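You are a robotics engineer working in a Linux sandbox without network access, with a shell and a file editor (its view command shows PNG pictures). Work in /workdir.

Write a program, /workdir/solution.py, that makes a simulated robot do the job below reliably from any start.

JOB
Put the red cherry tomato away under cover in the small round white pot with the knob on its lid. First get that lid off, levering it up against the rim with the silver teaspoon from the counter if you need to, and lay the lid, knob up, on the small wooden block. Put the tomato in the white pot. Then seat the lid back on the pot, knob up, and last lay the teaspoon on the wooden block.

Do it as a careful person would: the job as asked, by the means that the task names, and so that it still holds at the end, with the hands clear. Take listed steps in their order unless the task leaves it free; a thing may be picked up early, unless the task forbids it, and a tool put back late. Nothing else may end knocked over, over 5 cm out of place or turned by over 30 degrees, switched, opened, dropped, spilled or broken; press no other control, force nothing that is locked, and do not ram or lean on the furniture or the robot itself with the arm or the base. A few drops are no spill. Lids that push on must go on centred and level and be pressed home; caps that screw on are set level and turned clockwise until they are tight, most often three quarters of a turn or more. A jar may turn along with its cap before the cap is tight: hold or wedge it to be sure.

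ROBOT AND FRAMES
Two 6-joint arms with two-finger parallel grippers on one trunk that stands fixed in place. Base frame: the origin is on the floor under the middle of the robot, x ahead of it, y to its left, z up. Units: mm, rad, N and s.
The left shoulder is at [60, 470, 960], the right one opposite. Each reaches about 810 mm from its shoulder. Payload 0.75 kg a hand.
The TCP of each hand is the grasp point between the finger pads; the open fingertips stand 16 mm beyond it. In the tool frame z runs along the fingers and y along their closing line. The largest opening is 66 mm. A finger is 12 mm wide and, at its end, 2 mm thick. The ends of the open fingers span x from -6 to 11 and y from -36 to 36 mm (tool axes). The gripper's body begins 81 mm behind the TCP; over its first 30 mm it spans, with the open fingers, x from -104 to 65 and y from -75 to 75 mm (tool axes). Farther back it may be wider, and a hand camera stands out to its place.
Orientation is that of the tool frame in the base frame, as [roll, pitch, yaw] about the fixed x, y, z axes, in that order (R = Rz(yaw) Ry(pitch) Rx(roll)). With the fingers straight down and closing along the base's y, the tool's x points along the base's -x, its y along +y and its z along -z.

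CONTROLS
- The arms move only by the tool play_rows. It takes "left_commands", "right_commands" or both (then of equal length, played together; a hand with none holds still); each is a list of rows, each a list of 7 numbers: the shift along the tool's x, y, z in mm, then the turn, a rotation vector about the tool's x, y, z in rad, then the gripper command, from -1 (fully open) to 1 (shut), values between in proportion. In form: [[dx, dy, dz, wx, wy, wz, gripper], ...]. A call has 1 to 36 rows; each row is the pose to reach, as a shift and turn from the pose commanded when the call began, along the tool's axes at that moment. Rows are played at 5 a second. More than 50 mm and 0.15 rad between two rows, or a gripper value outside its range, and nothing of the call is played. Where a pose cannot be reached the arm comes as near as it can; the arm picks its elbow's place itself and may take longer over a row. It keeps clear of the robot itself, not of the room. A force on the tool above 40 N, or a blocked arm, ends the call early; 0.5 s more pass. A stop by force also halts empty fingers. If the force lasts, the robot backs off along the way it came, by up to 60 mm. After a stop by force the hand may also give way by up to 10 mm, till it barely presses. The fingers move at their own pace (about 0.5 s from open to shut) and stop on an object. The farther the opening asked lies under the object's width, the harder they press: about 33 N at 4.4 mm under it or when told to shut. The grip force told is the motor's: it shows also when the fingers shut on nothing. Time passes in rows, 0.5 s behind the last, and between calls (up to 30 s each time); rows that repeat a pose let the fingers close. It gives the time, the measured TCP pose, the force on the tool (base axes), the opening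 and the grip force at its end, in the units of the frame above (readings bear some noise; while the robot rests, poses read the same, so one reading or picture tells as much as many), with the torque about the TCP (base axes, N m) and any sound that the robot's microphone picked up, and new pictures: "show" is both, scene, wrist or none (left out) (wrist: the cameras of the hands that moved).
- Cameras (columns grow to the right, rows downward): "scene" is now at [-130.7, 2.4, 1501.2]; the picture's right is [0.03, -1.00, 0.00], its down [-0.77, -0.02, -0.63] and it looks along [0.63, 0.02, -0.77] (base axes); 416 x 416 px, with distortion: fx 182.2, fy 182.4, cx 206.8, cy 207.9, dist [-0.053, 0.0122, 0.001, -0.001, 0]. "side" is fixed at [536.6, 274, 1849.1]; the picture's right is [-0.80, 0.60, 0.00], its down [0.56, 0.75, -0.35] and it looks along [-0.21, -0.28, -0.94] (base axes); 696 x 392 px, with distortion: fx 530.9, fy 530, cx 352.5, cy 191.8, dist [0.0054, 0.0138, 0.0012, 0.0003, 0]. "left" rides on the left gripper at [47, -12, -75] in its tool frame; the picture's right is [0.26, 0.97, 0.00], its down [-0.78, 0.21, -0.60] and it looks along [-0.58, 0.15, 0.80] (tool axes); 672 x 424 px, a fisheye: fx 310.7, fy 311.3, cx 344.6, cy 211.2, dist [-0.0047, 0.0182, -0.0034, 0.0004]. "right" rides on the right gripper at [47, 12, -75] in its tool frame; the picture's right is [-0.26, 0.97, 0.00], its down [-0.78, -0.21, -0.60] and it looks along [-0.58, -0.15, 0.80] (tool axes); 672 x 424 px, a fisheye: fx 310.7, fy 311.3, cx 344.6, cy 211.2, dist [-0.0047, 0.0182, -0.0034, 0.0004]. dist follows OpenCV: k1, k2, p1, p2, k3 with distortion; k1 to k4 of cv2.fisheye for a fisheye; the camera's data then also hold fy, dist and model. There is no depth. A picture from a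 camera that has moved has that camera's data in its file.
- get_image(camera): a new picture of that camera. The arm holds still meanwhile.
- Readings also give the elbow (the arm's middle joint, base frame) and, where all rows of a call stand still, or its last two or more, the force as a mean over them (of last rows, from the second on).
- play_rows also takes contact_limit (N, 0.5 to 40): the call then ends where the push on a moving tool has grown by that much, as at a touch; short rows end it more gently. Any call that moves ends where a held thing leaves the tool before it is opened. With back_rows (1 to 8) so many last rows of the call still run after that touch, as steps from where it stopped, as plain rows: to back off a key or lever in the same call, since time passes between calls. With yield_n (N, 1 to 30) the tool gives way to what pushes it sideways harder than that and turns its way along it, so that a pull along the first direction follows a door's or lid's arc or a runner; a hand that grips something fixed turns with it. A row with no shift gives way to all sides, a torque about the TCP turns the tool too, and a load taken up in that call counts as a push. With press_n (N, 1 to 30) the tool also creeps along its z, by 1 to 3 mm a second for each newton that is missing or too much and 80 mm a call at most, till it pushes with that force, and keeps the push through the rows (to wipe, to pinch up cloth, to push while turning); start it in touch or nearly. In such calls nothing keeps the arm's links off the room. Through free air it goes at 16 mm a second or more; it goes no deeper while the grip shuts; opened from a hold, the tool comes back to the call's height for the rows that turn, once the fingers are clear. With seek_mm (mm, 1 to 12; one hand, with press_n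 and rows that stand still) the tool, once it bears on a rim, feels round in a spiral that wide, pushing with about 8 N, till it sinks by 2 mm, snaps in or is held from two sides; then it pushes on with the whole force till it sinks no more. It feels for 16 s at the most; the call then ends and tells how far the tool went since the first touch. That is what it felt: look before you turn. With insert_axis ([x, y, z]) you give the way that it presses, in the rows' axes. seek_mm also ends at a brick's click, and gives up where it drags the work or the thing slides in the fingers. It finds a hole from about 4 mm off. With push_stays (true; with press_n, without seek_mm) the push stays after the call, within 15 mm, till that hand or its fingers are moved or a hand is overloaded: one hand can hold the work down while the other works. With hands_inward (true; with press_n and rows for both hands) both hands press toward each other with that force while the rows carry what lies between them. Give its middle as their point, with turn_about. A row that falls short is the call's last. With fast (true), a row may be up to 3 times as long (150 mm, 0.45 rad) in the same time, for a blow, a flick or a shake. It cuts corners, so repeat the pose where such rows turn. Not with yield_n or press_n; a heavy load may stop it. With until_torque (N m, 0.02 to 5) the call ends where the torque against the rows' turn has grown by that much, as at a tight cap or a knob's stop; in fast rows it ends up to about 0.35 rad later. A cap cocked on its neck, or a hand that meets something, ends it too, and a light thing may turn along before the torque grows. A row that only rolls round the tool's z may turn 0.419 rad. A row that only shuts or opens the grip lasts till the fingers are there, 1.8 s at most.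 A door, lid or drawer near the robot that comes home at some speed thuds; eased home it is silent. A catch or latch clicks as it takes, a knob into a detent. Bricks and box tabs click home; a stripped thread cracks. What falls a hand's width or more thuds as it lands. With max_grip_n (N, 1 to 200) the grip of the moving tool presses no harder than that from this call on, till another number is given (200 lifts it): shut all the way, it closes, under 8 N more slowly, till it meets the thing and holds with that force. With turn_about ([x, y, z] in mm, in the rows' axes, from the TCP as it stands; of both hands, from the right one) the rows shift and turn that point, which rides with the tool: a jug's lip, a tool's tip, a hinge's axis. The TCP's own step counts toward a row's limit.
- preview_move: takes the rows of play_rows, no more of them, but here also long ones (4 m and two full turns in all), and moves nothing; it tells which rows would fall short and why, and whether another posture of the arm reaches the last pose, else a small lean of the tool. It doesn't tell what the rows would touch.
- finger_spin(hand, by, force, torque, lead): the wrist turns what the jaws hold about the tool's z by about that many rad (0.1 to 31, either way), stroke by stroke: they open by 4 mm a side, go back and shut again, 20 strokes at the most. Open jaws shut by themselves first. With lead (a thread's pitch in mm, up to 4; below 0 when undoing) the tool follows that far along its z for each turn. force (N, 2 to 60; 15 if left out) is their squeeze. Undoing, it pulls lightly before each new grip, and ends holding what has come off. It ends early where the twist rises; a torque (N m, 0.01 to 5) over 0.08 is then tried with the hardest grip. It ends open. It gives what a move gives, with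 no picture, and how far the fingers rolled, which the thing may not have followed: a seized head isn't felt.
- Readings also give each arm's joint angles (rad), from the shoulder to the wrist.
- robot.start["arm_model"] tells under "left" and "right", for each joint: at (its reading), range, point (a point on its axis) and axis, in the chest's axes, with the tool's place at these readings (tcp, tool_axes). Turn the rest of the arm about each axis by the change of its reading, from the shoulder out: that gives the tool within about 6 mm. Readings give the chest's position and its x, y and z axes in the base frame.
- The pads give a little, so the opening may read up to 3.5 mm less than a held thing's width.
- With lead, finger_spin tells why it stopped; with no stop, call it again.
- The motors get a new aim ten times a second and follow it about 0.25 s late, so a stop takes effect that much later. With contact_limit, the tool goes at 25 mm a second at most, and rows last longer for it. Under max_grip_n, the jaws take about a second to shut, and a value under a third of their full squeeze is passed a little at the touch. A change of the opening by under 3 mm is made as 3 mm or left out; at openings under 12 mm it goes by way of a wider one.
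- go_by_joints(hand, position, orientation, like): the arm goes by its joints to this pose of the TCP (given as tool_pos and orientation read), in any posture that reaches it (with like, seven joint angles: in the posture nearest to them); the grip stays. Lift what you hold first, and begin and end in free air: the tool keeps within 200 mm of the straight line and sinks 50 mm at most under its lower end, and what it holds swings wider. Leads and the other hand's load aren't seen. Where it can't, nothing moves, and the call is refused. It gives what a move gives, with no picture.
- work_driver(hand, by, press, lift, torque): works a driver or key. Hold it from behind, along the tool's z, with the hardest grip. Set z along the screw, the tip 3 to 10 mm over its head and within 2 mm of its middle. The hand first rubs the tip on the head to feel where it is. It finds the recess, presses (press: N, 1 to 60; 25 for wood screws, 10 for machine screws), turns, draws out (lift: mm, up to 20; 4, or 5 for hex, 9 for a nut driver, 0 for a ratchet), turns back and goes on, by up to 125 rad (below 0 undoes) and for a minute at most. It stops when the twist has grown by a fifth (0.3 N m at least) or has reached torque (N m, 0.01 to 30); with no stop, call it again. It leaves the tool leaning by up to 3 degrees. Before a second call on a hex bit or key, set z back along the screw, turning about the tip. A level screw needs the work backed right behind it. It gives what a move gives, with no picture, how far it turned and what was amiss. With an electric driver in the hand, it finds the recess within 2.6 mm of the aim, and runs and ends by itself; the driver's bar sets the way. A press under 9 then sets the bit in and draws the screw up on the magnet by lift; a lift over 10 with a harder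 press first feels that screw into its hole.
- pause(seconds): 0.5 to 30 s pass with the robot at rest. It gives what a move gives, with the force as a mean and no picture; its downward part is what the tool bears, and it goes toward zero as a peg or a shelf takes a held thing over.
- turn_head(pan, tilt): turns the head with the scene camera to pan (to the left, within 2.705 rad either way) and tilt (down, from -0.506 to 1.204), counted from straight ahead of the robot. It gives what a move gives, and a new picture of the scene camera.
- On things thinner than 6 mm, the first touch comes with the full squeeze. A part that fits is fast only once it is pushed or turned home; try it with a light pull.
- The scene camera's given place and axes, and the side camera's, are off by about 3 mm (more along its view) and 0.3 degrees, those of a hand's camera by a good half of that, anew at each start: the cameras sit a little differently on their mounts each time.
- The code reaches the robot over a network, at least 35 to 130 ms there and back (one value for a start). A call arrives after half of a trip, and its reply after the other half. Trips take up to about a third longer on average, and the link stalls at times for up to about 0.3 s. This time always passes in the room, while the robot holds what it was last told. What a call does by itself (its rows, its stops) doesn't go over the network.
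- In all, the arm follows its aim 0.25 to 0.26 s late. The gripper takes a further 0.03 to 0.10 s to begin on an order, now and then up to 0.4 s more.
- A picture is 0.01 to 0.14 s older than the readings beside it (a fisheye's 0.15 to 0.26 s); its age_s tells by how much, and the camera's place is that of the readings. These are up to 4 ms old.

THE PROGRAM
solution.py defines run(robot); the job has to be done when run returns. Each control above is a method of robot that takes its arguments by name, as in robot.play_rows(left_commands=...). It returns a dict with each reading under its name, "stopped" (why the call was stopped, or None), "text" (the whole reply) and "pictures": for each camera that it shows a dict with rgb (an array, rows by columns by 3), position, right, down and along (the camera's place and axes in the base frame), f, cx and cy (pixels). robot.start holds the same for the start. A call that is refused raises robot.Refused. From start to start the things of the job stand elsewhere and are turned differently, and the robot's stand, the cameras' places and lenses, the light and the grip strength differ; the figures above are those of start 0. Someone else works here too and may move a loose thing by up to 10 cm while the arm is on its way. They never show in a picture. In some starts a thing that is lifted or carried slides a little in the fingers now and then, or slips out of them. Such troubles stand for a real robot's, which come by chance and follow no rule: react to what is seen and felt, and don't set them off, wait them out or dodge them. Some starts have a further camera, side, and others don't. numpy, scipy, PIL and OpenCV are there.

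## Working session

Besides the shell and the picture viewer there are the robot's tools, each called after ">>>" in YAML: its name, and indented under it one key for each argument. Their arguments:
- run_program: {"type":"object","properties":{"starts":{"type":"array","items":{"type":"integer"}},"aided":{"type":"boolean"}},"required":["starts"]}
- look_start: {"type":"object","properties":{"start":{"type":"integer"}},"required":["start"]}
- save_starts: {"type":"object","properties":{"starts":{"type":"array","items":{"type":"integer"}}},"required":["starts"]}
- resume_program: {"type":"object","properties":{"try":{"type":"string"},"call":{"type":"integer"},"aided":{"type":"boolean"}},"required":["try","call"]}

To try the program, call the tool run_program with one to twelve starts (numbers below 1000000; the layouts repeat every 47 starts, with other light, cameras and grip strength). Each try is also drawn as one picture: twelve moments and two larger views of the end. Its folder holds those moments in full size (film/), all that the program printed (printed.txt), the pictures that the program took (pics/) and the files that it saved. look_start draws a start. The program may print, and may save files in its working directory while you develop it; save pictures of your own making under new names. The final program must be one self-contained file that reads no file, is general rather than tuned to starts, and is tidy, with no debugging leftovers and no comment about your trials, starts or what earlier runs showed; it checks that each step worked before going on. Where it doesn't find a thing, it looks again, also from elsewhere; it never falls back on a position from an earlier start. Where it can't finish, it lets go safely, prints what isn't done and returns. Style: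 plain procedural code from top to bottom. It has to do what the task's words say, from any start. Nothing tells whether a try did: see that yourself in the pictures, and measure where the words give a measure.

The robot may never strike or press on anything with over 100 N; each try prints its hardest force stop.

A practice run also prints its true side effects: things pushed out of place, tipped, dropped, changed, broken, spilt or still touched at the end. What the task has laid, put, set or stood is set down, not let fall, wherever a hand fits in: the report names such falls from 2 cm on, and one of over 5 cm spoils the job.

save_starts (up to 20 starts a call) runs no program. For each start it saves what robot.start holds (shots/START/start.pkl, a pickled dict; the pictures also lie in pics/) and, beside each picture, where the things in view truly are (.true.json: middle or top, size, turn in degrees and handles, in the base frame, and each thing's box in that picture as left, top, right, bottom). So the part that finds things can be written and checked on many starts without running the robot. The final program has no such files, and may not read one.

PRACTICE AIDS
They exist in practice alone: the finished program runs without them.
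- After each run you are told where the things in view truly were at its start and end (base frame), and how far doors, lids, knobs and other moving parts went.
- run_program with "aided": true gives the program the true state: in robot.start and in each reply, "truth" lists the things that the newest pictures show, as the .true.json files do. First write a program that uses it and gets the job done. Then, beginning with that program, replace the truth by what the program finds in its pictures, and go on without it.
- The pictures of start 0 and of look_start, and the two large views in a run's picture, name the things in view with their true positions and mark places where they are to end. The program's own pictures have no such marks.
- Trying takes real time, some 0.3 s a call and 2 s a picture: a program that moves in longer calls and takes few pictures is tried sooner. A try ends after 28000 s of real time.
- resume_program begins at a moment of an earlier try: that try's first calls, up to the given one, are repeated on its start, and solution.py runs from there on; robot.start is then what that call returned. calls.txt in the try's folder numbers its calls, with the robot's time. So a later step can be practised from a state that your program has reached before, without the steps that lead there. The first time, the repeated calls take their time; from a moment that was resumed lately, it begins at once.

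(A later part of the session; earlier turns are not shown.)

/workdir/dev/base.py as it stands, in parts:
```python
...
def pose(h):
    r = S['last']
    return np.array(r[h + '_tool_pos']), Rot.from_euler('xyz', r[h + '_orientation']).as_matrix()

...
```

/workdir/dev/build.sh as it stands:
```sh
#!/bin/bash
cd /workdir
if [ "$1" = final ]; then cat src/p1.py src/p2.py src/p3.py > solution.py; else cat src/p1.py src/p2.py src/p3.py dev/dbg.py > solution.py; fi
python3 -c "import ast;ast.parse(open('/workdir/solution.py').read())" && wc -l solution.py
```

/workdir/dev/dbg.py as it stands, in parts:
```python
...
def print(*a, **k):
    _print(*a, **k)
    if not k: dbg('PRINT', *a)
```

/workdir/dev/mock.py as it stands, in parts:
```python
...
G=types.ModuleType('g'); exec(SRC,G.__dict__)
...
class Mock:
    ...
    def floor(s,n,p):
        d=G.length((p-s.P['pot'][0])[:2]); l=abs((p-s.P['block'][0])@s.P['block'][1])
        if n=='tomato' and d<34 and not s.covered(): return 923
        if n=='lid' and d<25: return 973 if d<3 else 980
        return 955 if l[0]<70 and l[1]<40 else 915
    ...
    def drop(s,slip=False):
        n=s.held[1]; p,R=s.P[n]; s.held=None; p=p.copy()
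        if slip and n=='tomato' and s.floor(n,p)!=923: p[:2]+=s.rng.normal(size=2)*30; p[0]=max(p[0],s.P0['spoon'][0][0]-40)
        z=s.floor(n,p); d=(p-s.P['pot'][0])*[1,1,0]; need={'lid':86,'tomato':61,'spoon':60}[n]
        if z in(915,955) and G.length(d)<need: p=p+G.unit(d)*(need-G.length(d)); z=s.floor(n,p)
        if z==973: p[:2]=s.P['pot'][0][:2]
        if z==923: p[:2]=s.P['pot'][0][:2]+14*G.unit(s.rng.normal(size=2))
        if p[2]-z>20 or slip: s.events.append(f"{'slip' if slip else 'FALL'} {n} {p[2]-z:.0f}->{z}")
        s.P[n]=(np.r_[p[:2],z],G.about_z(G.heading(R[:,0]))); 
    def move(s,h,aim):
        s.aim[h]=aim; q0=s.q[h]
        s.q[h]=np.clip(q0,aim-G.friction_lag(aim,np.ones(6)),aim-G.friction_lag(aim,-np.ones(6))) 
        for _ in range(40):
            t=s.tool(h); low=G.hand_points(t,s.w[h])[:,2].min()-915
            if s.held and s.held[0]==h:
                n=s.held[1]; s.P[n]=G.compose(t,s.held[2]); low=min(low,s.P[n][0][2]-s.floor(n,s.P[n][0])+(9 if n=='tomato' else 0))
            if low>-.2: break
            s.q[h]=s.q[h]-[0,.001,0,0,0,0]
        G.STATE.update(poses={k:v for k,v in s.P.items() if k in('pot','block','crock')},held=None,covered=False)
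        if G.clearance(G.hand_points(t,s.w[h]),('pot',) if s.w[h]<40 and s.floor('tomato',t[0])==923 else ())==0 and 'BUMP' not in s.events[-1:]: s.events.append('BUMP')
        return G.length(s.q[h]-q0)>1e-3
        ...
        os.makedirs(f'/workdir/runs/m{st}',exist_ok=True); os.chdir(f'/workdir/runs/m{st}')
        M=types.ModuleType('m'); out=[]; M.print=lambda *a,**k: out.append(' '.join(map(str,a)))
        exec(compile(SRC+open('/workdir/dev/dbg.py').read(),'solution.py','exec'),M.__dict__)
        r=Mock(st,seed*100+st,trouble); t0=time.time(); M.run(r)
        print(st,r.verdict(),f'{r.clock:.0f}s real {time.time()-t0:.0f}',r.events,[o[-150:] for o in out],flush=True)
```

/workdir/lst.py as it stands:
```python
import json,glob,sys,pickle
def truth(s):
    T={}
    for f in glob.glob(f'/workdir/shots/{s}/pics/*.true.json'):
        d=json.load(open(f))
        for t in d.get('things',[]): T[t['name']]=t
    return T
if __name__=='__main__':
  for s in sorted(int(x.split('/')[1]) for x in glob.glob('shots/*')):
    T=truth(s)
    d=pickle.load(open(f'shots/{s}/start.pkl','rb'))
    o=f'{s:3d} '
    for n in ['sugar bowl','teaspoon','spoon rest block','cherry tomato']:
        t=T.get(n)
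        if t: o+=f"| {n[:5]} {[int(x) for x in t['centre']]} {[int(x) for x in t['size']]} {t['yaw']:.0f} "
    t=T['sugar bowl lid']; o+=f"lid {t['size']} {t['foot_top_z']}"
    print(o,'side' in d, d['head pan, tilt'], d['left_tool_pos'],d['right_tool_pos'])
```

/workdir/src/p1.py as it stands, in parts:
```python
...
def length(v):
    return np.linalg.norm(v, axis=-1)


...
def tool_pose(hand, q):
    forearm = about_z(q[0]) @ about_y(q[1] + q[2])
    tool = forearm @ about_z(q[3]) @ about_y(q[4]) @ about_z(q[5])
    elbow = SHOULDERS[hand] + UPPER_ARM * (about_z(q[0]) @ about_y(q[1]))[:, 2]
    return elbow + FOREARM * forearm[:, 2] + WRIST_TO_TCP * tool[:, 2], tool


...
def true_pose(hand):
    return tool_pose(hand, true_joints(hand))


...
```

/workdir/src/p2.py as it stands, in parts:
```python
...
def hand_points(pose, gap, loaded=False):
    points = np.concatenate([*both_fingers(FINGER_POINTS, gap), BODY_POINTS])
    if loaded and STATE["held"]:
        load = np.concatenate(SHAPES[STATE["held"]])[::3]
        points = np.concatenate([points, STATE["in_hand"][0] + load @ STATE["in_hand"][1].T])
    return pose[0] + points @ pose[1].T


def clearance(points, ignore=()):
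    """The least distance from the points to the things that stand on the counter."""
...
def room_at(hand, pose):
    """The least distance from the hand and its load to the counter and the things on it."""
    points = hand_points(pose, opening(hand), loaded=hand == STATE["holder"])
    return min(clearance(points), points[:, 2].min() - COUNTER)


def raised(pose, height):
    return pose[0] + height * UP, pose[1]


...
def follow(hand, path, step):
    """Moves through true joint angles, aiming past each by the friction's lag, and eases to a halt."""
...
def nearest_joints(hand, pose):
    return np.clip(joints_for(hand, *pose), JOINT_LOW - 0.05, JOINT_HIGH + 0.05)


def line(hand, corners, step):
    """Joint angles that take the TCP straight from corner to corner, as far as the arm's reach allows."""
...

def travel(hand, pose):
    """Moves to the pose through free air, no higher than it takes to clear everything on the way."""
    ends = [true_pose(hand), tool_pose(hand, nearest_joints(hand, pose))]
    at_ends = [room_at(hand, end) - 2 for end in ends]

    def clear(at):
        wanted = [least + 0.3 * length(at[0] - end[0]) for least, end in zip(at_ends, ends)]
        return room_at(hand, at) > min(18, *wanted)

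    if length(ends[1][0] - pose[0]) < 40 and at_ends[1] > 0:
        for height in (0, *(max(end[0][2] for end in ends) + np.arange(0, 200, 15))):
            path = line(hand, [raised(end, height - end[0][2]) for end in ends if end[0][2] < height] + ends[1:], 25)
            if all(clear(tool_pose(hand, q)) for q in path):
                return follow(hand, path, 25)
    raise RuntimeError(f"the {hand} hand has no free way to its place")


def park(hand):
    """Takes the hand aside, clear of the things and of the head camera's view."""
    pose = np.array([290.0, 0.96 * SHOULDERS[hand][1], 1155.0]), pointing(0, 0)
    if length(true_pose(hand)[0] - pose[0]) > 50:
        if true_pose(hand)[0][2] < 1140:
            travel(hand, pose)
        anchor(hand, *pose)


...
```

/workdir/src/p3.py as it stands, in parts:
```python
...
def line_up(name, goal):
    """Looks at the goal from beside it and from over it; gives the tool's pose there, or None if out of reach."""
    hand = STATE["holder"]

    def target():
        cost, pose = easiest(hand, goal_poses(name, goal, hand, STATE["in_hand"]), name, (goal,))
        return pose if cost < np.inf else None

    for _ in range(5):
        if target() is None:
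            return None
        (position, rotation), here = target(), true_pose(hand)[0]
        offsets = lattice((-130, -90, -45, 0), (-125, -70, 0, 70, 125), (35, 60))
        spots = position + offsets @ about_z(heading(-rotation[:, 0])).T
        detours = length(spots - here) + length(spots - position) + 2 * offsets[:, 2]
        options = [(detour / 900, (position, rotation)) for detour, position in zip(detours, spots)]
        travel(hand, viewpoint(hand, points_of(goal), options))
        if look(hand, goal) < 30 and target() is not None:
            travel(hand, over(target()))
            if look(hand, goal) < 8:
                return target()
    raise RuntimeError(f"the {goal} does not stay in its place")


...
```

```bash
cd /workdir && python3 - <<'E'
p=open('dev/mock.py').read()
p=p.replace("M.print=lambda *a,**k: out.append(' '.join(map(str,a)))","M.print=lambda *a,**k: print(*a,**k) if k else out.append(' '.join(map(str,a)))")
p=p.replace("[o[-150:] for o in out],flush=True)","[o[-330:] if 'Error' in o else o.split(': ',1)[-1][-45:] for o in out][:8],flush=True)")
p=p.replace("('pot',) if s.w[h]<40 and s.floor('tomato',t[0])==923 else ())","('pot',) if s.w[h]<40 and G.length((t[0]-s.P['pot'][0])[:2])<35 else ())")
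p=p.replace("if p[2]-z>20 or slip:","if p[2]-z>(45 if z==923 else 20) or slip:")
open('dev/mock.py','w').write(p)
p=open('src/p3.py').read()
p=p.replace("(-125, -70, 0, 70, 125), (35, 60))","(-125, -70, 0, 70, 125), (28, 60))").replace("+ 2 * offsets[:, 2]","+ 6 * offsets[:, 2]")
open('src/p3.py','w').write(p)
E
(python3 dev/mock.py 0:10 1 1 > /tmp/m1.txt 2>&1 & python3 dev/mock.py 10:20 1 1 > /tmp/m2.txt 2>&1; wait); cat /tmp/m1.txt /tmp/m2.txt | cut -c1-600
```

```text
0 FAIL {'lid': np.float64(973.0), 'tomato': np.float64(923.0), 'spoon': np.float64(915.0)} 319s real 27 ['moved tomato [-32.  32.]', 'slip lid 29->973'] ['arm was stopped: the held thing left the tool', 'cannot find the lid', 'cannot find the lid', 'cannot find the lid', 'cannot find the lid', 'cannot find the lid', 'seating the lid on the pot', 'laying the teaspoon on the block']
1 OK   240s real 19 ['slip lid 15->955', 'BUMP'] ['arm was stopped: the held thing left the tool']
2 OK   195s real 18 ['slip spoon 67->915', 'BUMP'] ['arm was stopped: the held thing left the tool']
3 OK   212s real 16 ['moved pot [ 24. -68.]', 'BUMP'] []
4 OK   165s real 15 ['BUMP'] []
5 OK   262s real 18 ['slip tomato 80->915', 'moved spoon [-35. -40.]', 'slip tomato 67->915', 'BUMP'] ['arm was stopped: the held thing left the tool', 'arm was stopped: the held thing left the tool']
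6 OK   253s real 34 ['moved block [ 52. -35.]', 'slip spoon 23->915', 'slip spoon 100->915', 'BUMP'] ['arm was stopped: the held thing left the tool', 'arm was stopped: the held thing left the tool', 'the left hand has no free way to its place']
7 OK   240s real 19 ['moved spoon [21.  8.]', 'slip lid 86->915', 'slip lid 10->915', 'BUMP'] ['arm was stopped: the held thing left the tool', 'arm was stopped: the held thing left the tool']
8 OK   231s real 13 ['FALL tomato 45->923', 'slip spoon 22->955', 'BUMP', 'slip spoon 22->955', 'BUMP'] ['arm was stopped: the held thing left the tool', 'arm was stopped: the held thing left the tool']
9 OK   243s real 17 ['slip lid 84->915', 'slip spoon 156->915', 'BUMP'] ['arm was stopped: the held thing left the tool', 'arm was stopped: the held thing left the tool']
10 OK   292s real 27 ['moved block [ 27. -46.]', 'slip lid 10->955', 'slip spoon 90->915', 'BUMP'] ['arm was stopped: the held thing left the tool', 'arm was stopped: the held thing left the tool']
11 FAIL {'lid': np.float64(973.0), 'tomato': np.float64(923.0), 'spoon': np.float64(915.0)} 169s real 16 ['moved spoon [2. 4.]', 'slip spoon 125->915'] ['arm was stopped: the held thing left the tool', 'no hand can reach the spoon', 'no hand can reach the spoon', 'no hand can reach the spoon', 'no hand can reach the spoon', 'no hand can reach the spoon', 'laying the teaspoon on the block']
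12 OK   271s real 20 ['slip tomato 99->915', 'slip lid 86->915', 'BUMP'] ['arm was stopped: the held thing left the tool', 'arm was stopped: the held thing left the tool']
13 OK   222s real 15 ['slip lid 22->955', 'slip lid 28->955', 'BUMP'] ['arm was stopped: the held thing left the tool', 'arm was stopped: the held thing left the tool']
14 OK   191s real 22 ['moved block [ 21. -55.]', 'BUMP'] []
15 OK   177s real 16 ['slip spoon 20->915', 'BUMP'] ['arm was stopped: the held thing left the tool']
16 OK   243s real 21 ['slip lid 68->915', 'moved spoon [34.  5.]', 'slip tomato 20->915', 'BUMP'] ['arm was stopped: the held thing left the tool', 'arm was stopped: the held thing left the tool']
17 OK   219s real 21 ['slip spoon 109->915', 'BUMP'] ['the left hand has no free way to its place', 'the left hand has no free way to its place', 'arm was stopped: the held thing left the tool']
18 FAIL {'lid': np.float64(973.0), 'tomato': np.float64(915.0), 'spoon': np.float64(915.0)} 218s real 23 ['slip lid 15->973', 'moved pot [-28.  30.]'] ['arm was stopped: the held thing left the tool', 'cannot find the lid', 'cannot find the lid', 'cannot find the lid', 'cannot find the lid', 'cannot find the lid', 'laying the lid on the block', 'putting the tomato in the pot']
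19 OK   191s real 15 ['BUMP', 'moved pot [ 52. -47.]'] []
```

```bash
cd /workdir && grep -B6 -A3 "no free way" runs/m17/dbg.txt | cut -c1-140 | head -40;  grep -B8 "no free way" runs/m6/dbg.txt | cut -c1-140 | head -12; grep -B8 "no hand can" runs/m11/dbg.txt | cut -c1-140 | head -10
```

```text
[ 75]   fingers left 0 -> 9.5 f 0
[ 76]   move left n5 to [344.7 -38.3 957.3] e [-0.1  0.3 -0.1] dq [ 0 -2  3  0 -1  0] s [ 1  1 -1 -1  1  1] F [0 0 0]
[ 77] VIEW 27 left [344.7 -38.1 957.2] lean 20
[ 77]    HOLD spoon q0.92 s0.45 grip pt [ 2.4 -0.  16.4] up [ 0.338  0.012 -0.941] tilt 0.4 at [352.4 -36.5 940.6] err [-1.8  0.3  0.5] 0deg
[ 77] LINE_UP spoon block
[ 78] VIEW 28 left [344.7 -38.1 957.2] lean 20
[ 78] PRINT laying the teaspoon on the block: the left hand has no free way to its place
[ 78] RECOVER
[ 79]   move left n6 to [340.9 -29.1 988.4] e [-0.3  0.   0.4] dq [ 0 -3  3 -2 -2 -1] s [ 1 -1 -1 -1  1  1] F [0 0 0]
[ 81] LINE_UP spoon block
[ 82] VIEW 29 left [340.6 -29.2 985.9] lean 20
[ 82] PRINT laying the teaspoon on the block: the left hand has no free way to its place
[ 82] RECOVER
[ 83]   move left n6 to [ 336.   -18.  1015.5] e [-0.1  0.2  0.9] dq [ 0 -3  2  0 -1 -1] s [ 1 -1 -1  1  1  1] F [0 0 0]
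[ 85] LINE_UP spoon block
[111] TOUCH_DOWN left
[112]   move left n7 to [453.9 134.2 929.1] e [-0.2 -0.4  4. ] dq [ 0 -8  0 -2  0  0] s [ 1  1  1 -1 -1 -1] F [0 0 0]
[113]   fingers left 0 -> 9.5 f 0
[114]   move left n5 to [453.8 133.8 958.1] e [ 0.1 -0.   0.2] dq [0 0 0 0 0 0] s [ 1 -1 -1 -1  1  1] F [0 0 0]
[115] VIEW 37 left [453.8 133.8 958.4] lean 10
[115]    HOLD spoon q0.91 s0.44 grip pt [ 2.  -0.  15.8] up [-0.186 -0.    -0.983] tilt 0.4 at [454.6 133.4 940.5] err [-0.8  0.6  0.2] 0deg
[115] LINE_UP spoon block
[116] VIEW 38 left [453.8 133.8 958.4] lean 10
[116] PRINT laying the teaspoon on the block: the left hand has no free way to its place
[ 81] VIEWS_AROUND
[ 82]   move left n16 to [ 290.   451.2 1155. ] e [-0.1  0.   0.2] dq [0 0 0 0 0 0] s [ 1 -1  1 -1  1  1] F [0 0 0]
[ 84] VIEW 29 scene
[ 84]    pot    q1.00 s1.00 at [447.6  98.5 915.1] err [-3.4 -1.5  0.1] 
[ 84]    block  q1.00 s1.00 at [488.5 278.1 914.8] err [-1.5 -1.9 -0.2] -0deg 
[ 84]    spoon  q0.98 s1.00 at [410.2  55.3 915. ] err [-2.8  1.8 -0. ] -0deg 
[ 84] PICK_UP spoon block
[ 84] CHOOSE spoon block inf left [  0. -35.]
[ 84] PRINT laying the teaspoon on the block: no hand can reach the spoon
[ 84] RECOVER
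```

```bash
cd /workdir && python3 - <<'E'
p=open('src/p2.py').read()
a=p.index('def travel('); b=p.index('def park(')
p=p[:a]+'''def travel(hand, pose):
    """Moves to the pose through free air, no higher than it takes to clear everything on the way."""
    ends = [true_pose(hand), tool_pose(hand, nearest_joints(hand, pose))]
    at_ends = [room_at(hand, end) - 2 for end in ends]

    def lack_of_room(at):
        wanted = [least + 0.3 * length((at[0] - end[0])[:2]) for least, end in zip(at_ends, ends)]
        return min(18, *wanted) - room_at(hand, at)

    ways = []
    for height in (0, *(max(end[0][2] for end in ends) + np.arange(0, 200, 15))):
        path = line(hand, [raised(end, height - end[0][2]) for end in ends if end[0][2] < height] + ends[1:], 25)
        ways.append((max(lack_of_room(tool_pose(hand, q)) for q in path), path))
        if ways[-1][0] < 0:
            break
    lack, path = min(ways, key=lambda way: round(way[0]))
    if lack > 10 or at_ends[1] < 0 or length(ends[1][0] - pose[0]) > 40:
        raise RuntimeError(f"the {hand} hand has no free way to its place")
    follow(hand, path, 25)


'''+p[b:]
open('src/p2.py','w').write(p)
p=open('dev/mock.py').read()
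p=p.replace("if G.clearance(G.hand_points(t,s.w[h]),","if G.clearance(G.hand_points(t,s.w[h])+[0,0,4],")
open('dev/mock.py','w').write(p)
E
(python3 dev/mock.py 17,6,7 0 0 > /tmp/m1.txt 2>&1 & python3 dev/mock.py 10,16,14 0 0 > /tmp/m2.txt 2>&1; wait); cat /tmp/m1.txt /tmp/m2.txt | cut -c1-400; dev/build.sh
```

```text
17 OK   172s real 12 ['BUMP'] []
6 OK   212s real 19 ['BUMP'] []
7 OK   168s real 18 ['BUMP'] []
10 OK   219s real 15 ['BUMP'] []
16 OK   165s real 16 ['BUMP'] []
14 OK   196s real 25 ['BUMP'] []
1228 solution.py
```

```bash
cd /workdir && sed -i "s/s.events.append('BUMP')/s.events.append('BUMP'); s.bump=(h,t[0].round(),s.w[h],s.held and s.held[1],s.clock)/; s/r.events,\[o/r.events,getattr(r,'bump',''),[o/" dev/mock.py && python3 dev/mock.py 4,17 0 0 | cut -c1-300
```

```text
4 OK   164s real 17 ['BUMP'] ('left', array([466., 239., 965.]), np.float64(30.0), None, 150.99999999999991) []
17 OK   172s real 16 ['BUMP'] ('left', array([378., 234., 966.]), np.float64(30.0), None, 159.6999999999995) []
```

>>> run_program:
  starts: [3,4,6,7,10,14,16,17]
  aided: true

```text
start 3: the program ran to its end; ended at 239 s after 114 calls; force stops 0; side effects: none; picture: runs/010_start3/film.png
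truly, at the start (base frame, mm): sugar bowl lid middle [490.0, 50.0, 991.0], turned -90.0 degrees; spoon rest block middle [471.0, 252.0, 935.0], turned -100.0 degrees; cherry tomato middle [478.0, -304.0, 929.0], turned -54.0 degrees; sugar bowl middle [490.0, 50.0, 947.0], turned -90.0 degrees; teaspoon middle [428.0, -53.0, 918.0], turned -163.0 degrees
truly, at the end (base frame, mm): sugar bowl lid middle [490.0, 50.0, 991.0], turned -93.0 degrees; spoon rest block middle [476.0, 252.0, 935.0], turned -101.0 degrees; cherry tomato middle [484.0, 44.0, 936.0], turned -75.0 degrees; sugar bowl middle [491.0, 50.0, 947.0], turned -89.0 degrees; teaspoon middle [478.0, 250.0, 958.0], turned -82.0 degrees; front right burner knob middle [278.0, 570.0, 855.0], turned to 0.0 degrees (shut 0.0, open 180.0); back right burner knob middle [278.0, 670.0, 855.0], turned to 0.0 degrees (shut 0.0, open 180.0)
truly, parts that move: front right burner knob turns from 0 (shut) to 180 (open) degrees: 0 at the start, 0 to 0 on the way, 0 at the end; back right burner knob turns from 0 (shut) to 180 (open) degrees: 0 at the start, 0 to 0 on the way, 0 at the end; wide chest top drawer slides from 0 (shut) to 418 (open) mm: 0 at the start, 0 to 0 on the way, 0 at the end

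start 4: the program ran to its end; ended at 178 s after 89 calls; force stops 0; side effects: none; picture: runs/010_start4/film.png
truly, at the start (base frame, mm): sugar bowl lid middle [490.0, 97.0, 991.0], turned -90.0 degrees; spoon rest block middle [465.0, 238.0, 935.0], turned 54.0 degrees; cherry tomato middle [401.0, -230.0, 929.0], turned -51.0 degrees; sugar bowl middle [490.0, 97.0, 947.0], turned -90.0 degrees; teaspoon middle [405.0, 44.0, 918.0], turned -95.0 degrees
truly, at the end (base frame, mm): sugar bowl lid middle [490.0, 96.0, 991.0], turned -89.0 degrees; spoon rest block middle [463.0, 241.0, 935.0], turned 54.0 degrees; cherry tomato middle [498.0, 94.0, 937.0], turned -51.0 degrees; sugar bowl middle [490.0, 97.0, 947.0], turned -90.0 degrees; teaspoon middle [465.0, 240.0, 958.0], turned 36.0 degrees; front right burner knob middle [278.0, 620.0, 855.0], turned to 0.0 degrees (shut 0.0, open 180.0); back right burner knob middle [278.0, 720.0, 855.0], turned to 0.0 degrees (shut 0.0, open 180.0)
truly, parts that move: front right burner knob turns from 0 (shut) to 180 (open) degrees: 0 at the start, 0 to 0 on the way, 0 at the end; back right burner knob turns from 0 (shut) to 180 (open) degrees: 0 at the start, 0 to 0 on the way, 0 at the end; wide chest top drawer slides from 0 (shut) to 418 (open) mm: 0 at the start, 0 to 0 on the way, 0 at the end; wide chest middle drawer slides from 0 (shut) to 418 (open) mm: 0 at the start, 0 to 0 on the way, 0 at the end

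start 6: the program ran to its end; ended at 281 s after 129 calls; force stops 0; side effects: none; picture: runs/010_start6/film.png
truly, at the start (base frame, mm): sugar bowl lid middle [540.0, 75.0, 991.0], turned -90.0 degrees; spoon rest block middle [495.0, 233.0, 935.0], turned 1.0 degrees; cherry tomato middle [551.0, -139.0, 929.0], turned 4.0 degrees; sugar bowl middle [540.0, 75.0, 947.0], turned -90.0 degrees; teaspoon middle [476.0, -61.0, 918.0], turned 104.0 degrees; canister lid middle [700.0, -135.0, 1042.0], turned -90.0 degrees
truly, at the end (base frame, mm): sugar bowl lid middle [538.0, 75.0, 991.0], turned -89.0 degrees; spoon rest block middle [495.0, 233.0, 935.0], turned 1.0 degrees; cherry tomato middle [552.0, 88.0, 938.0], turned 39.0 degrees; sugar bowl middle [540.0, 75.0, 947.0], turned -89.0 degrees; teaspoon middle [499.0, 233.0, 958.0], turned -17.0 degrees; front right burner knob middle [328.0, 520.0, 855.0], turned to 0.0 degrees (shut 0.0, open 180.0); back right burner knob middle [328.0, 620.0, 855.0], turned to 0.0 degrees (shut 0.0, open 180.0)
truly, parts that move: front right burner knob turns from 0 (shut) to 180 (open) degrees: 0 at the start, 0 to 0 on the way, 0 at the end; back right burner knob turns from 0 (shut) to 180 (open) degrees: 0 at the start, 0 to 0 on the way, 0 at the end; wide chest top drawer slides from 0 (shut) to 418 (open) mm: 0 at the start, 0 to 0 on the way, 0 at the end; wide chest middle drawer slides from 0 (shut) to 418 (open) mm: 0 at the start, 0 to 0 on the way, 0 at the end
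laying the teaspoon on the block: the right arm was stopped: stopped in row 11 (right hand): the held thing left the tool; the commanded pose is now the measured one

start 7: the program ran to its end; ended at 176 s after 88 calls; force stops 0; side effects: none; picture: runs/010_start7/film.png
truly, at the start (base frame, mm): sugar bowl lid middle [410.0, 50.0, 991.0], turned -90.0 degrees; spoon rest block middle [449.0, 221.0, 935.0], turned -72.0 degrees; cherry tomato middle [449.0, -318.0, 929.0], turned -37.0 degrees; sugar bowl middle [410.0, 50.0, 947.0], turned -90.0 degrees; teaspoon middle [367.0, -83.0, 918.0], turned 167.0 degrees; canister lid middle [570.0, -159.0, 1042.0], turned -90.0 degrees; salt crock middle [570.0, -159.0, 974.0], turned -90.0 degrees
truly, at the end (base frame, mm): sugar bowl lid middle [410.0, 51.0, 991.0], turned -90.0 degrees; spoon rest block middle [444.0, 217.0, 935.0], turned -73.0 degrees; cherry tomato middle [400.0, 41.0, 936.0], turned -66.0 degrees; sugar bowl middle [411.0, 50.0, 947.0], turned -90.0 degrees; teaspoon middle [444.0, 219.0, 958.0], turned 126.0 degrees; front right burner knob middle [228.0, 520.0, 855.0], turned to 0.0 degrees (shut 0.0, open 180.0); back right burner knob middle [228.0, 620.0, 855.0], turned to 0.0 degrees (shut 0.0, open 180.0); canister lid middle [570.0, -159.0, 1042.0], turned -90.0 degrees; salt crock middle [570.0, -159.0, 974.0], turned -90.0 degrees
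truly, parts that move: front right burner knob turns from 0 (shut) to 180 (open) degrees: 0 at the start, 0 to 0 on the way, 0 at the end; back right burner knob turns from 0 (shut) to 180 (open) degrees: 0 at the start, 0 to 0 on the way, 0 at the end; wide chest top drawer slides from 0 (shut) to 418 (open) mm: 0 at the start, 0 to 0 on the way, 0 at the end; wide chest middle drawer slides from 0 (shut) to 418 (open) mm: 0 at the start, 0 to 0 on the way, 0 at the end

start 10: the program ran to its end; ended at 239 s after 114 calls; force stops 0; side effects: none; picture: runs/010_start10/film.png
truly, at the start (base frame, mm): sugar bowl lid middle [571.0, 0.0, 991.0], turned -90.0 degrees; spoon rest block middle [506.0, 187.0, 935.0], turned -162.0 degrees; cherry tomato middle [542.0, -114.0, 929.0], turned 112.0 degrees; sugar bowl middle [571.0, 0.0, 947.0], turned -90.0 degrees; teaspoon middle [481.0, -70.0, 918.0], turned -90.0 degrees
truly, at the end (base frame, mm): sugar bowl lid middle [571.0, 2.0, 991.0], turned -85.0 degrees; spoon rest block middle [506.0, 186.0, 935.0], turned -162.0 degrees; cherry tomato middle [584.0, 14.0, 938.0], turned 113.0 degrees; sugar bowl middle [571.0, 1.0, 947.0], turned -90.0 degrees; teaspoon middle [510.0, 186.0, 958.0], turned -1.0 degrees; front right burner knob middle [378.0, 470.0, 855.0], turned to 0.0 degrees (shut 0.0, open 180.0); back right burner knob middle [378.0, 570.0, 855.0], turned to 0.0 degrees (shut 0.0, open 180.0)
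truly, parts that move: front right burner knob turns from 0 (shut) to 180 (open) degrees: 0 at the start, 0 to 0 on the way, 0 at the end; back right burner knob turns from 0 (shut) to 180 (open) degrees: 0 at the start, 0 to 0 on the way, 0 at the end; wide chest top drawer slides from 0 (shut) to 418 (open) mm: 0 at the start, 0 to 0 on the way, 0 at the end; wide chest middle drawer slides from 0 (shut) to 418 (open) mm: 0 at the start, 0 to 0 on the way, 0 at the end

start 14: the program ran to its end; ended at 222 s after 108 calls; force stops 0; side effects: none; picture: runs/010_start14/film.png
truly, at the start (base frame, mm): sugar bowl lid middle [490.0, 124.0, 991.0], turned -90.0 degrees; spoon rest block middle [495.0, 287.0, 935.0], turned 180.0 degrees; cherry tomato middle [451.0, -239.0, 929.0], turned 54.0 degrees; sugar bowl middle [490.0, 124.0, 947.0], turned -90.0 degrees; teaspoon middle [385.0, 58.0, 918.0], turned -98.0 degrees
truly, at the end (base frame, mm): sugar bowl lid middle [492.0, 124.0, 991.0], turned -87.0 degrees; spoon rest block middle [495.0, 287.0, 935.0], turned 180.0 degrees; cherry tomato middle [494.0, 120.0, 937.0], turned 64.0 degrees; sugar bowl middle [493.0, 124.0, 947.0], turned -90.0 degrees; teaspoon middle [497.0, 287.0, 958.0], turned -18.0 degrees; front right burner knob middle [278.0, 570.0, 855.0], turned to 0.0 degrees (shut 0.0, open 180.0); back right burner knob middle [278.0, 670.0, 855.0], turned to 0.0 degrees (shut 0.0, open 180.0)
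truly, parts that move: front right burner knob turns from 0 (shut) to 180 (open) degrees: 0 at the start, 0 to 0 on the way, 0 at the end; back right burner knob turns from 0 (shut) to 180 (open) degrees: 0 at the start, 0 to 0 on the way, 0 at the end; wide chest top drawer slides from 0 (shut) to 418 (open) mm: 0 at the start, 0 to 0 on the way, 0 at the end; wide chest middle drawer slides from 0 (shut) to 418 (open) mm: 0 at the start, 0 to 0 on the way, 0 at the end

start 16: the program ran to its end; ended at 175 s after 89 calls; force stops 0; side effects: none; picture: runs/010_start16/film.png
truly, at the start (base frame, mm): sugar bowl lid middle [490.0, 67.0, 991.0], turned -90.0 degrees; spoon rest block middle [457.0, 245.0, 935.0], turned 13.0 degrees; cherry tomato middle [421.0, -234.0, 929.0], turned 174.0 degrees; sugar bowl middle [490.0, 67.0, 947.0], turned -90.0 degrees; teaspoon middle [446.0, -25.0, 918.0], turned -172.0 degrees
truly, at the end (base frame, mm): sugar bowl lid middle [492.0, 69.0, 991.0], turned -91.0 degrees; spoon rest block middle [457.0, 240.0, 935.0], turned 14.0 degrees; cherry tomato middle [484.0, 59.0, 936.0], turned 89.0 degrees; sugar bowl middle [492.0, 69.0, 947.0], turned -89.0 degrees; teaspoon middle [457.0, 241.0, 958.0], turned 176.0 degrees; front right burner knob middle [278.0, 570.0, 855.0], turned to 0.0 degrees (shut 0.0, open 180.0); back right burner knob middle [278.0, 670.0, 855.0], turned to 0.0 degrees (shut 0.0, open 180.0)
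truly, parts that move: front right burner knob turns from 0 (shut) to 180 (open) degrees: 0 at the start, 0 to 0 on the way, 0 at the end; back right burner knob turns from 0 (shut) to 180 (open) degrees: 0 at the start, 0 to 0 on the way, 0 at the end; wide chest top drawer slides from 0 (shut) to 418 (open) mm: 0 at the start, 0 to 0 on the way, 0 at the end; wide chest middle drawer slides from 0 (shut) to 418 (open) mm: 0 at the start, 0 to 0 on the way, 0 at the end

start 17: the program ran to its end; ended at 182 s after 92 calls; force stops 0; side effects: none; picture: runs/010_start17/film.png
truly, at the start (base frame, mm): sugar bowl lid middle [440.0, 52.0, 991.0], turned -90.0 degrees; spoon rest block middle [370.0, 234.0, 935.0], turned -163.0 degrees; cherry tomato middle [404.0, -281.0, 929.0], turned 63.0 degrees; sugar bowl middle [440.0, 52.0, 947.0], turned -90.0 degrees; teaspoon middle [354.0, -37.0, 918.0], turned -168.0 degrees; canister lid middle [600.0, -158.0, 1042.0], turned -90.0 degrees; salt crock middle [600.0, -158.0, 974.0], turned -90.0 degrees
truly, at the end (base frame, mm): sugar bowl lid middle [440.0, 51.0, 991.0], turned -92.0 degrees; spoon rest block middle [370.0, 234.0, 935.0], turned -163.0 degrees; cherry tomato middle [459.0, 48.0, 937.0], turned -13.0 degrees; sugar bowl middle [440.0, 51.0, 947.0], turned -90.0 degrees; teaspoon middle [373.0, 234.0, 958.0], turned -1.0 degrees; front right burner knob middle [228.0, 570.0, 855.0], turned to 0.0 degrees (shut 0.0, open 180.0); back right burner knob middle [228.0, 670.0, 855.0], turned to 0.0 degrees (shut 0.0, open 180.0); canister lid middle [600.0, -158.0, 1042.0], turned -90.0 degrees
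truly, parts that move: front right burner knob turns from 0 (shut) to 180 (open) degrees: 0 at the start, 0 to 0 on the way, 0 at the end; back right burner knob turns from 0 (shut) to 180 (open) degrees: 0 at the start, 0 to 0 on the way, 0 at the end; wide chest top drawer slides from 0 (shut) to 418 (open) mm: 0 at the start, 0 to 0 on the way, 0 at the end
```

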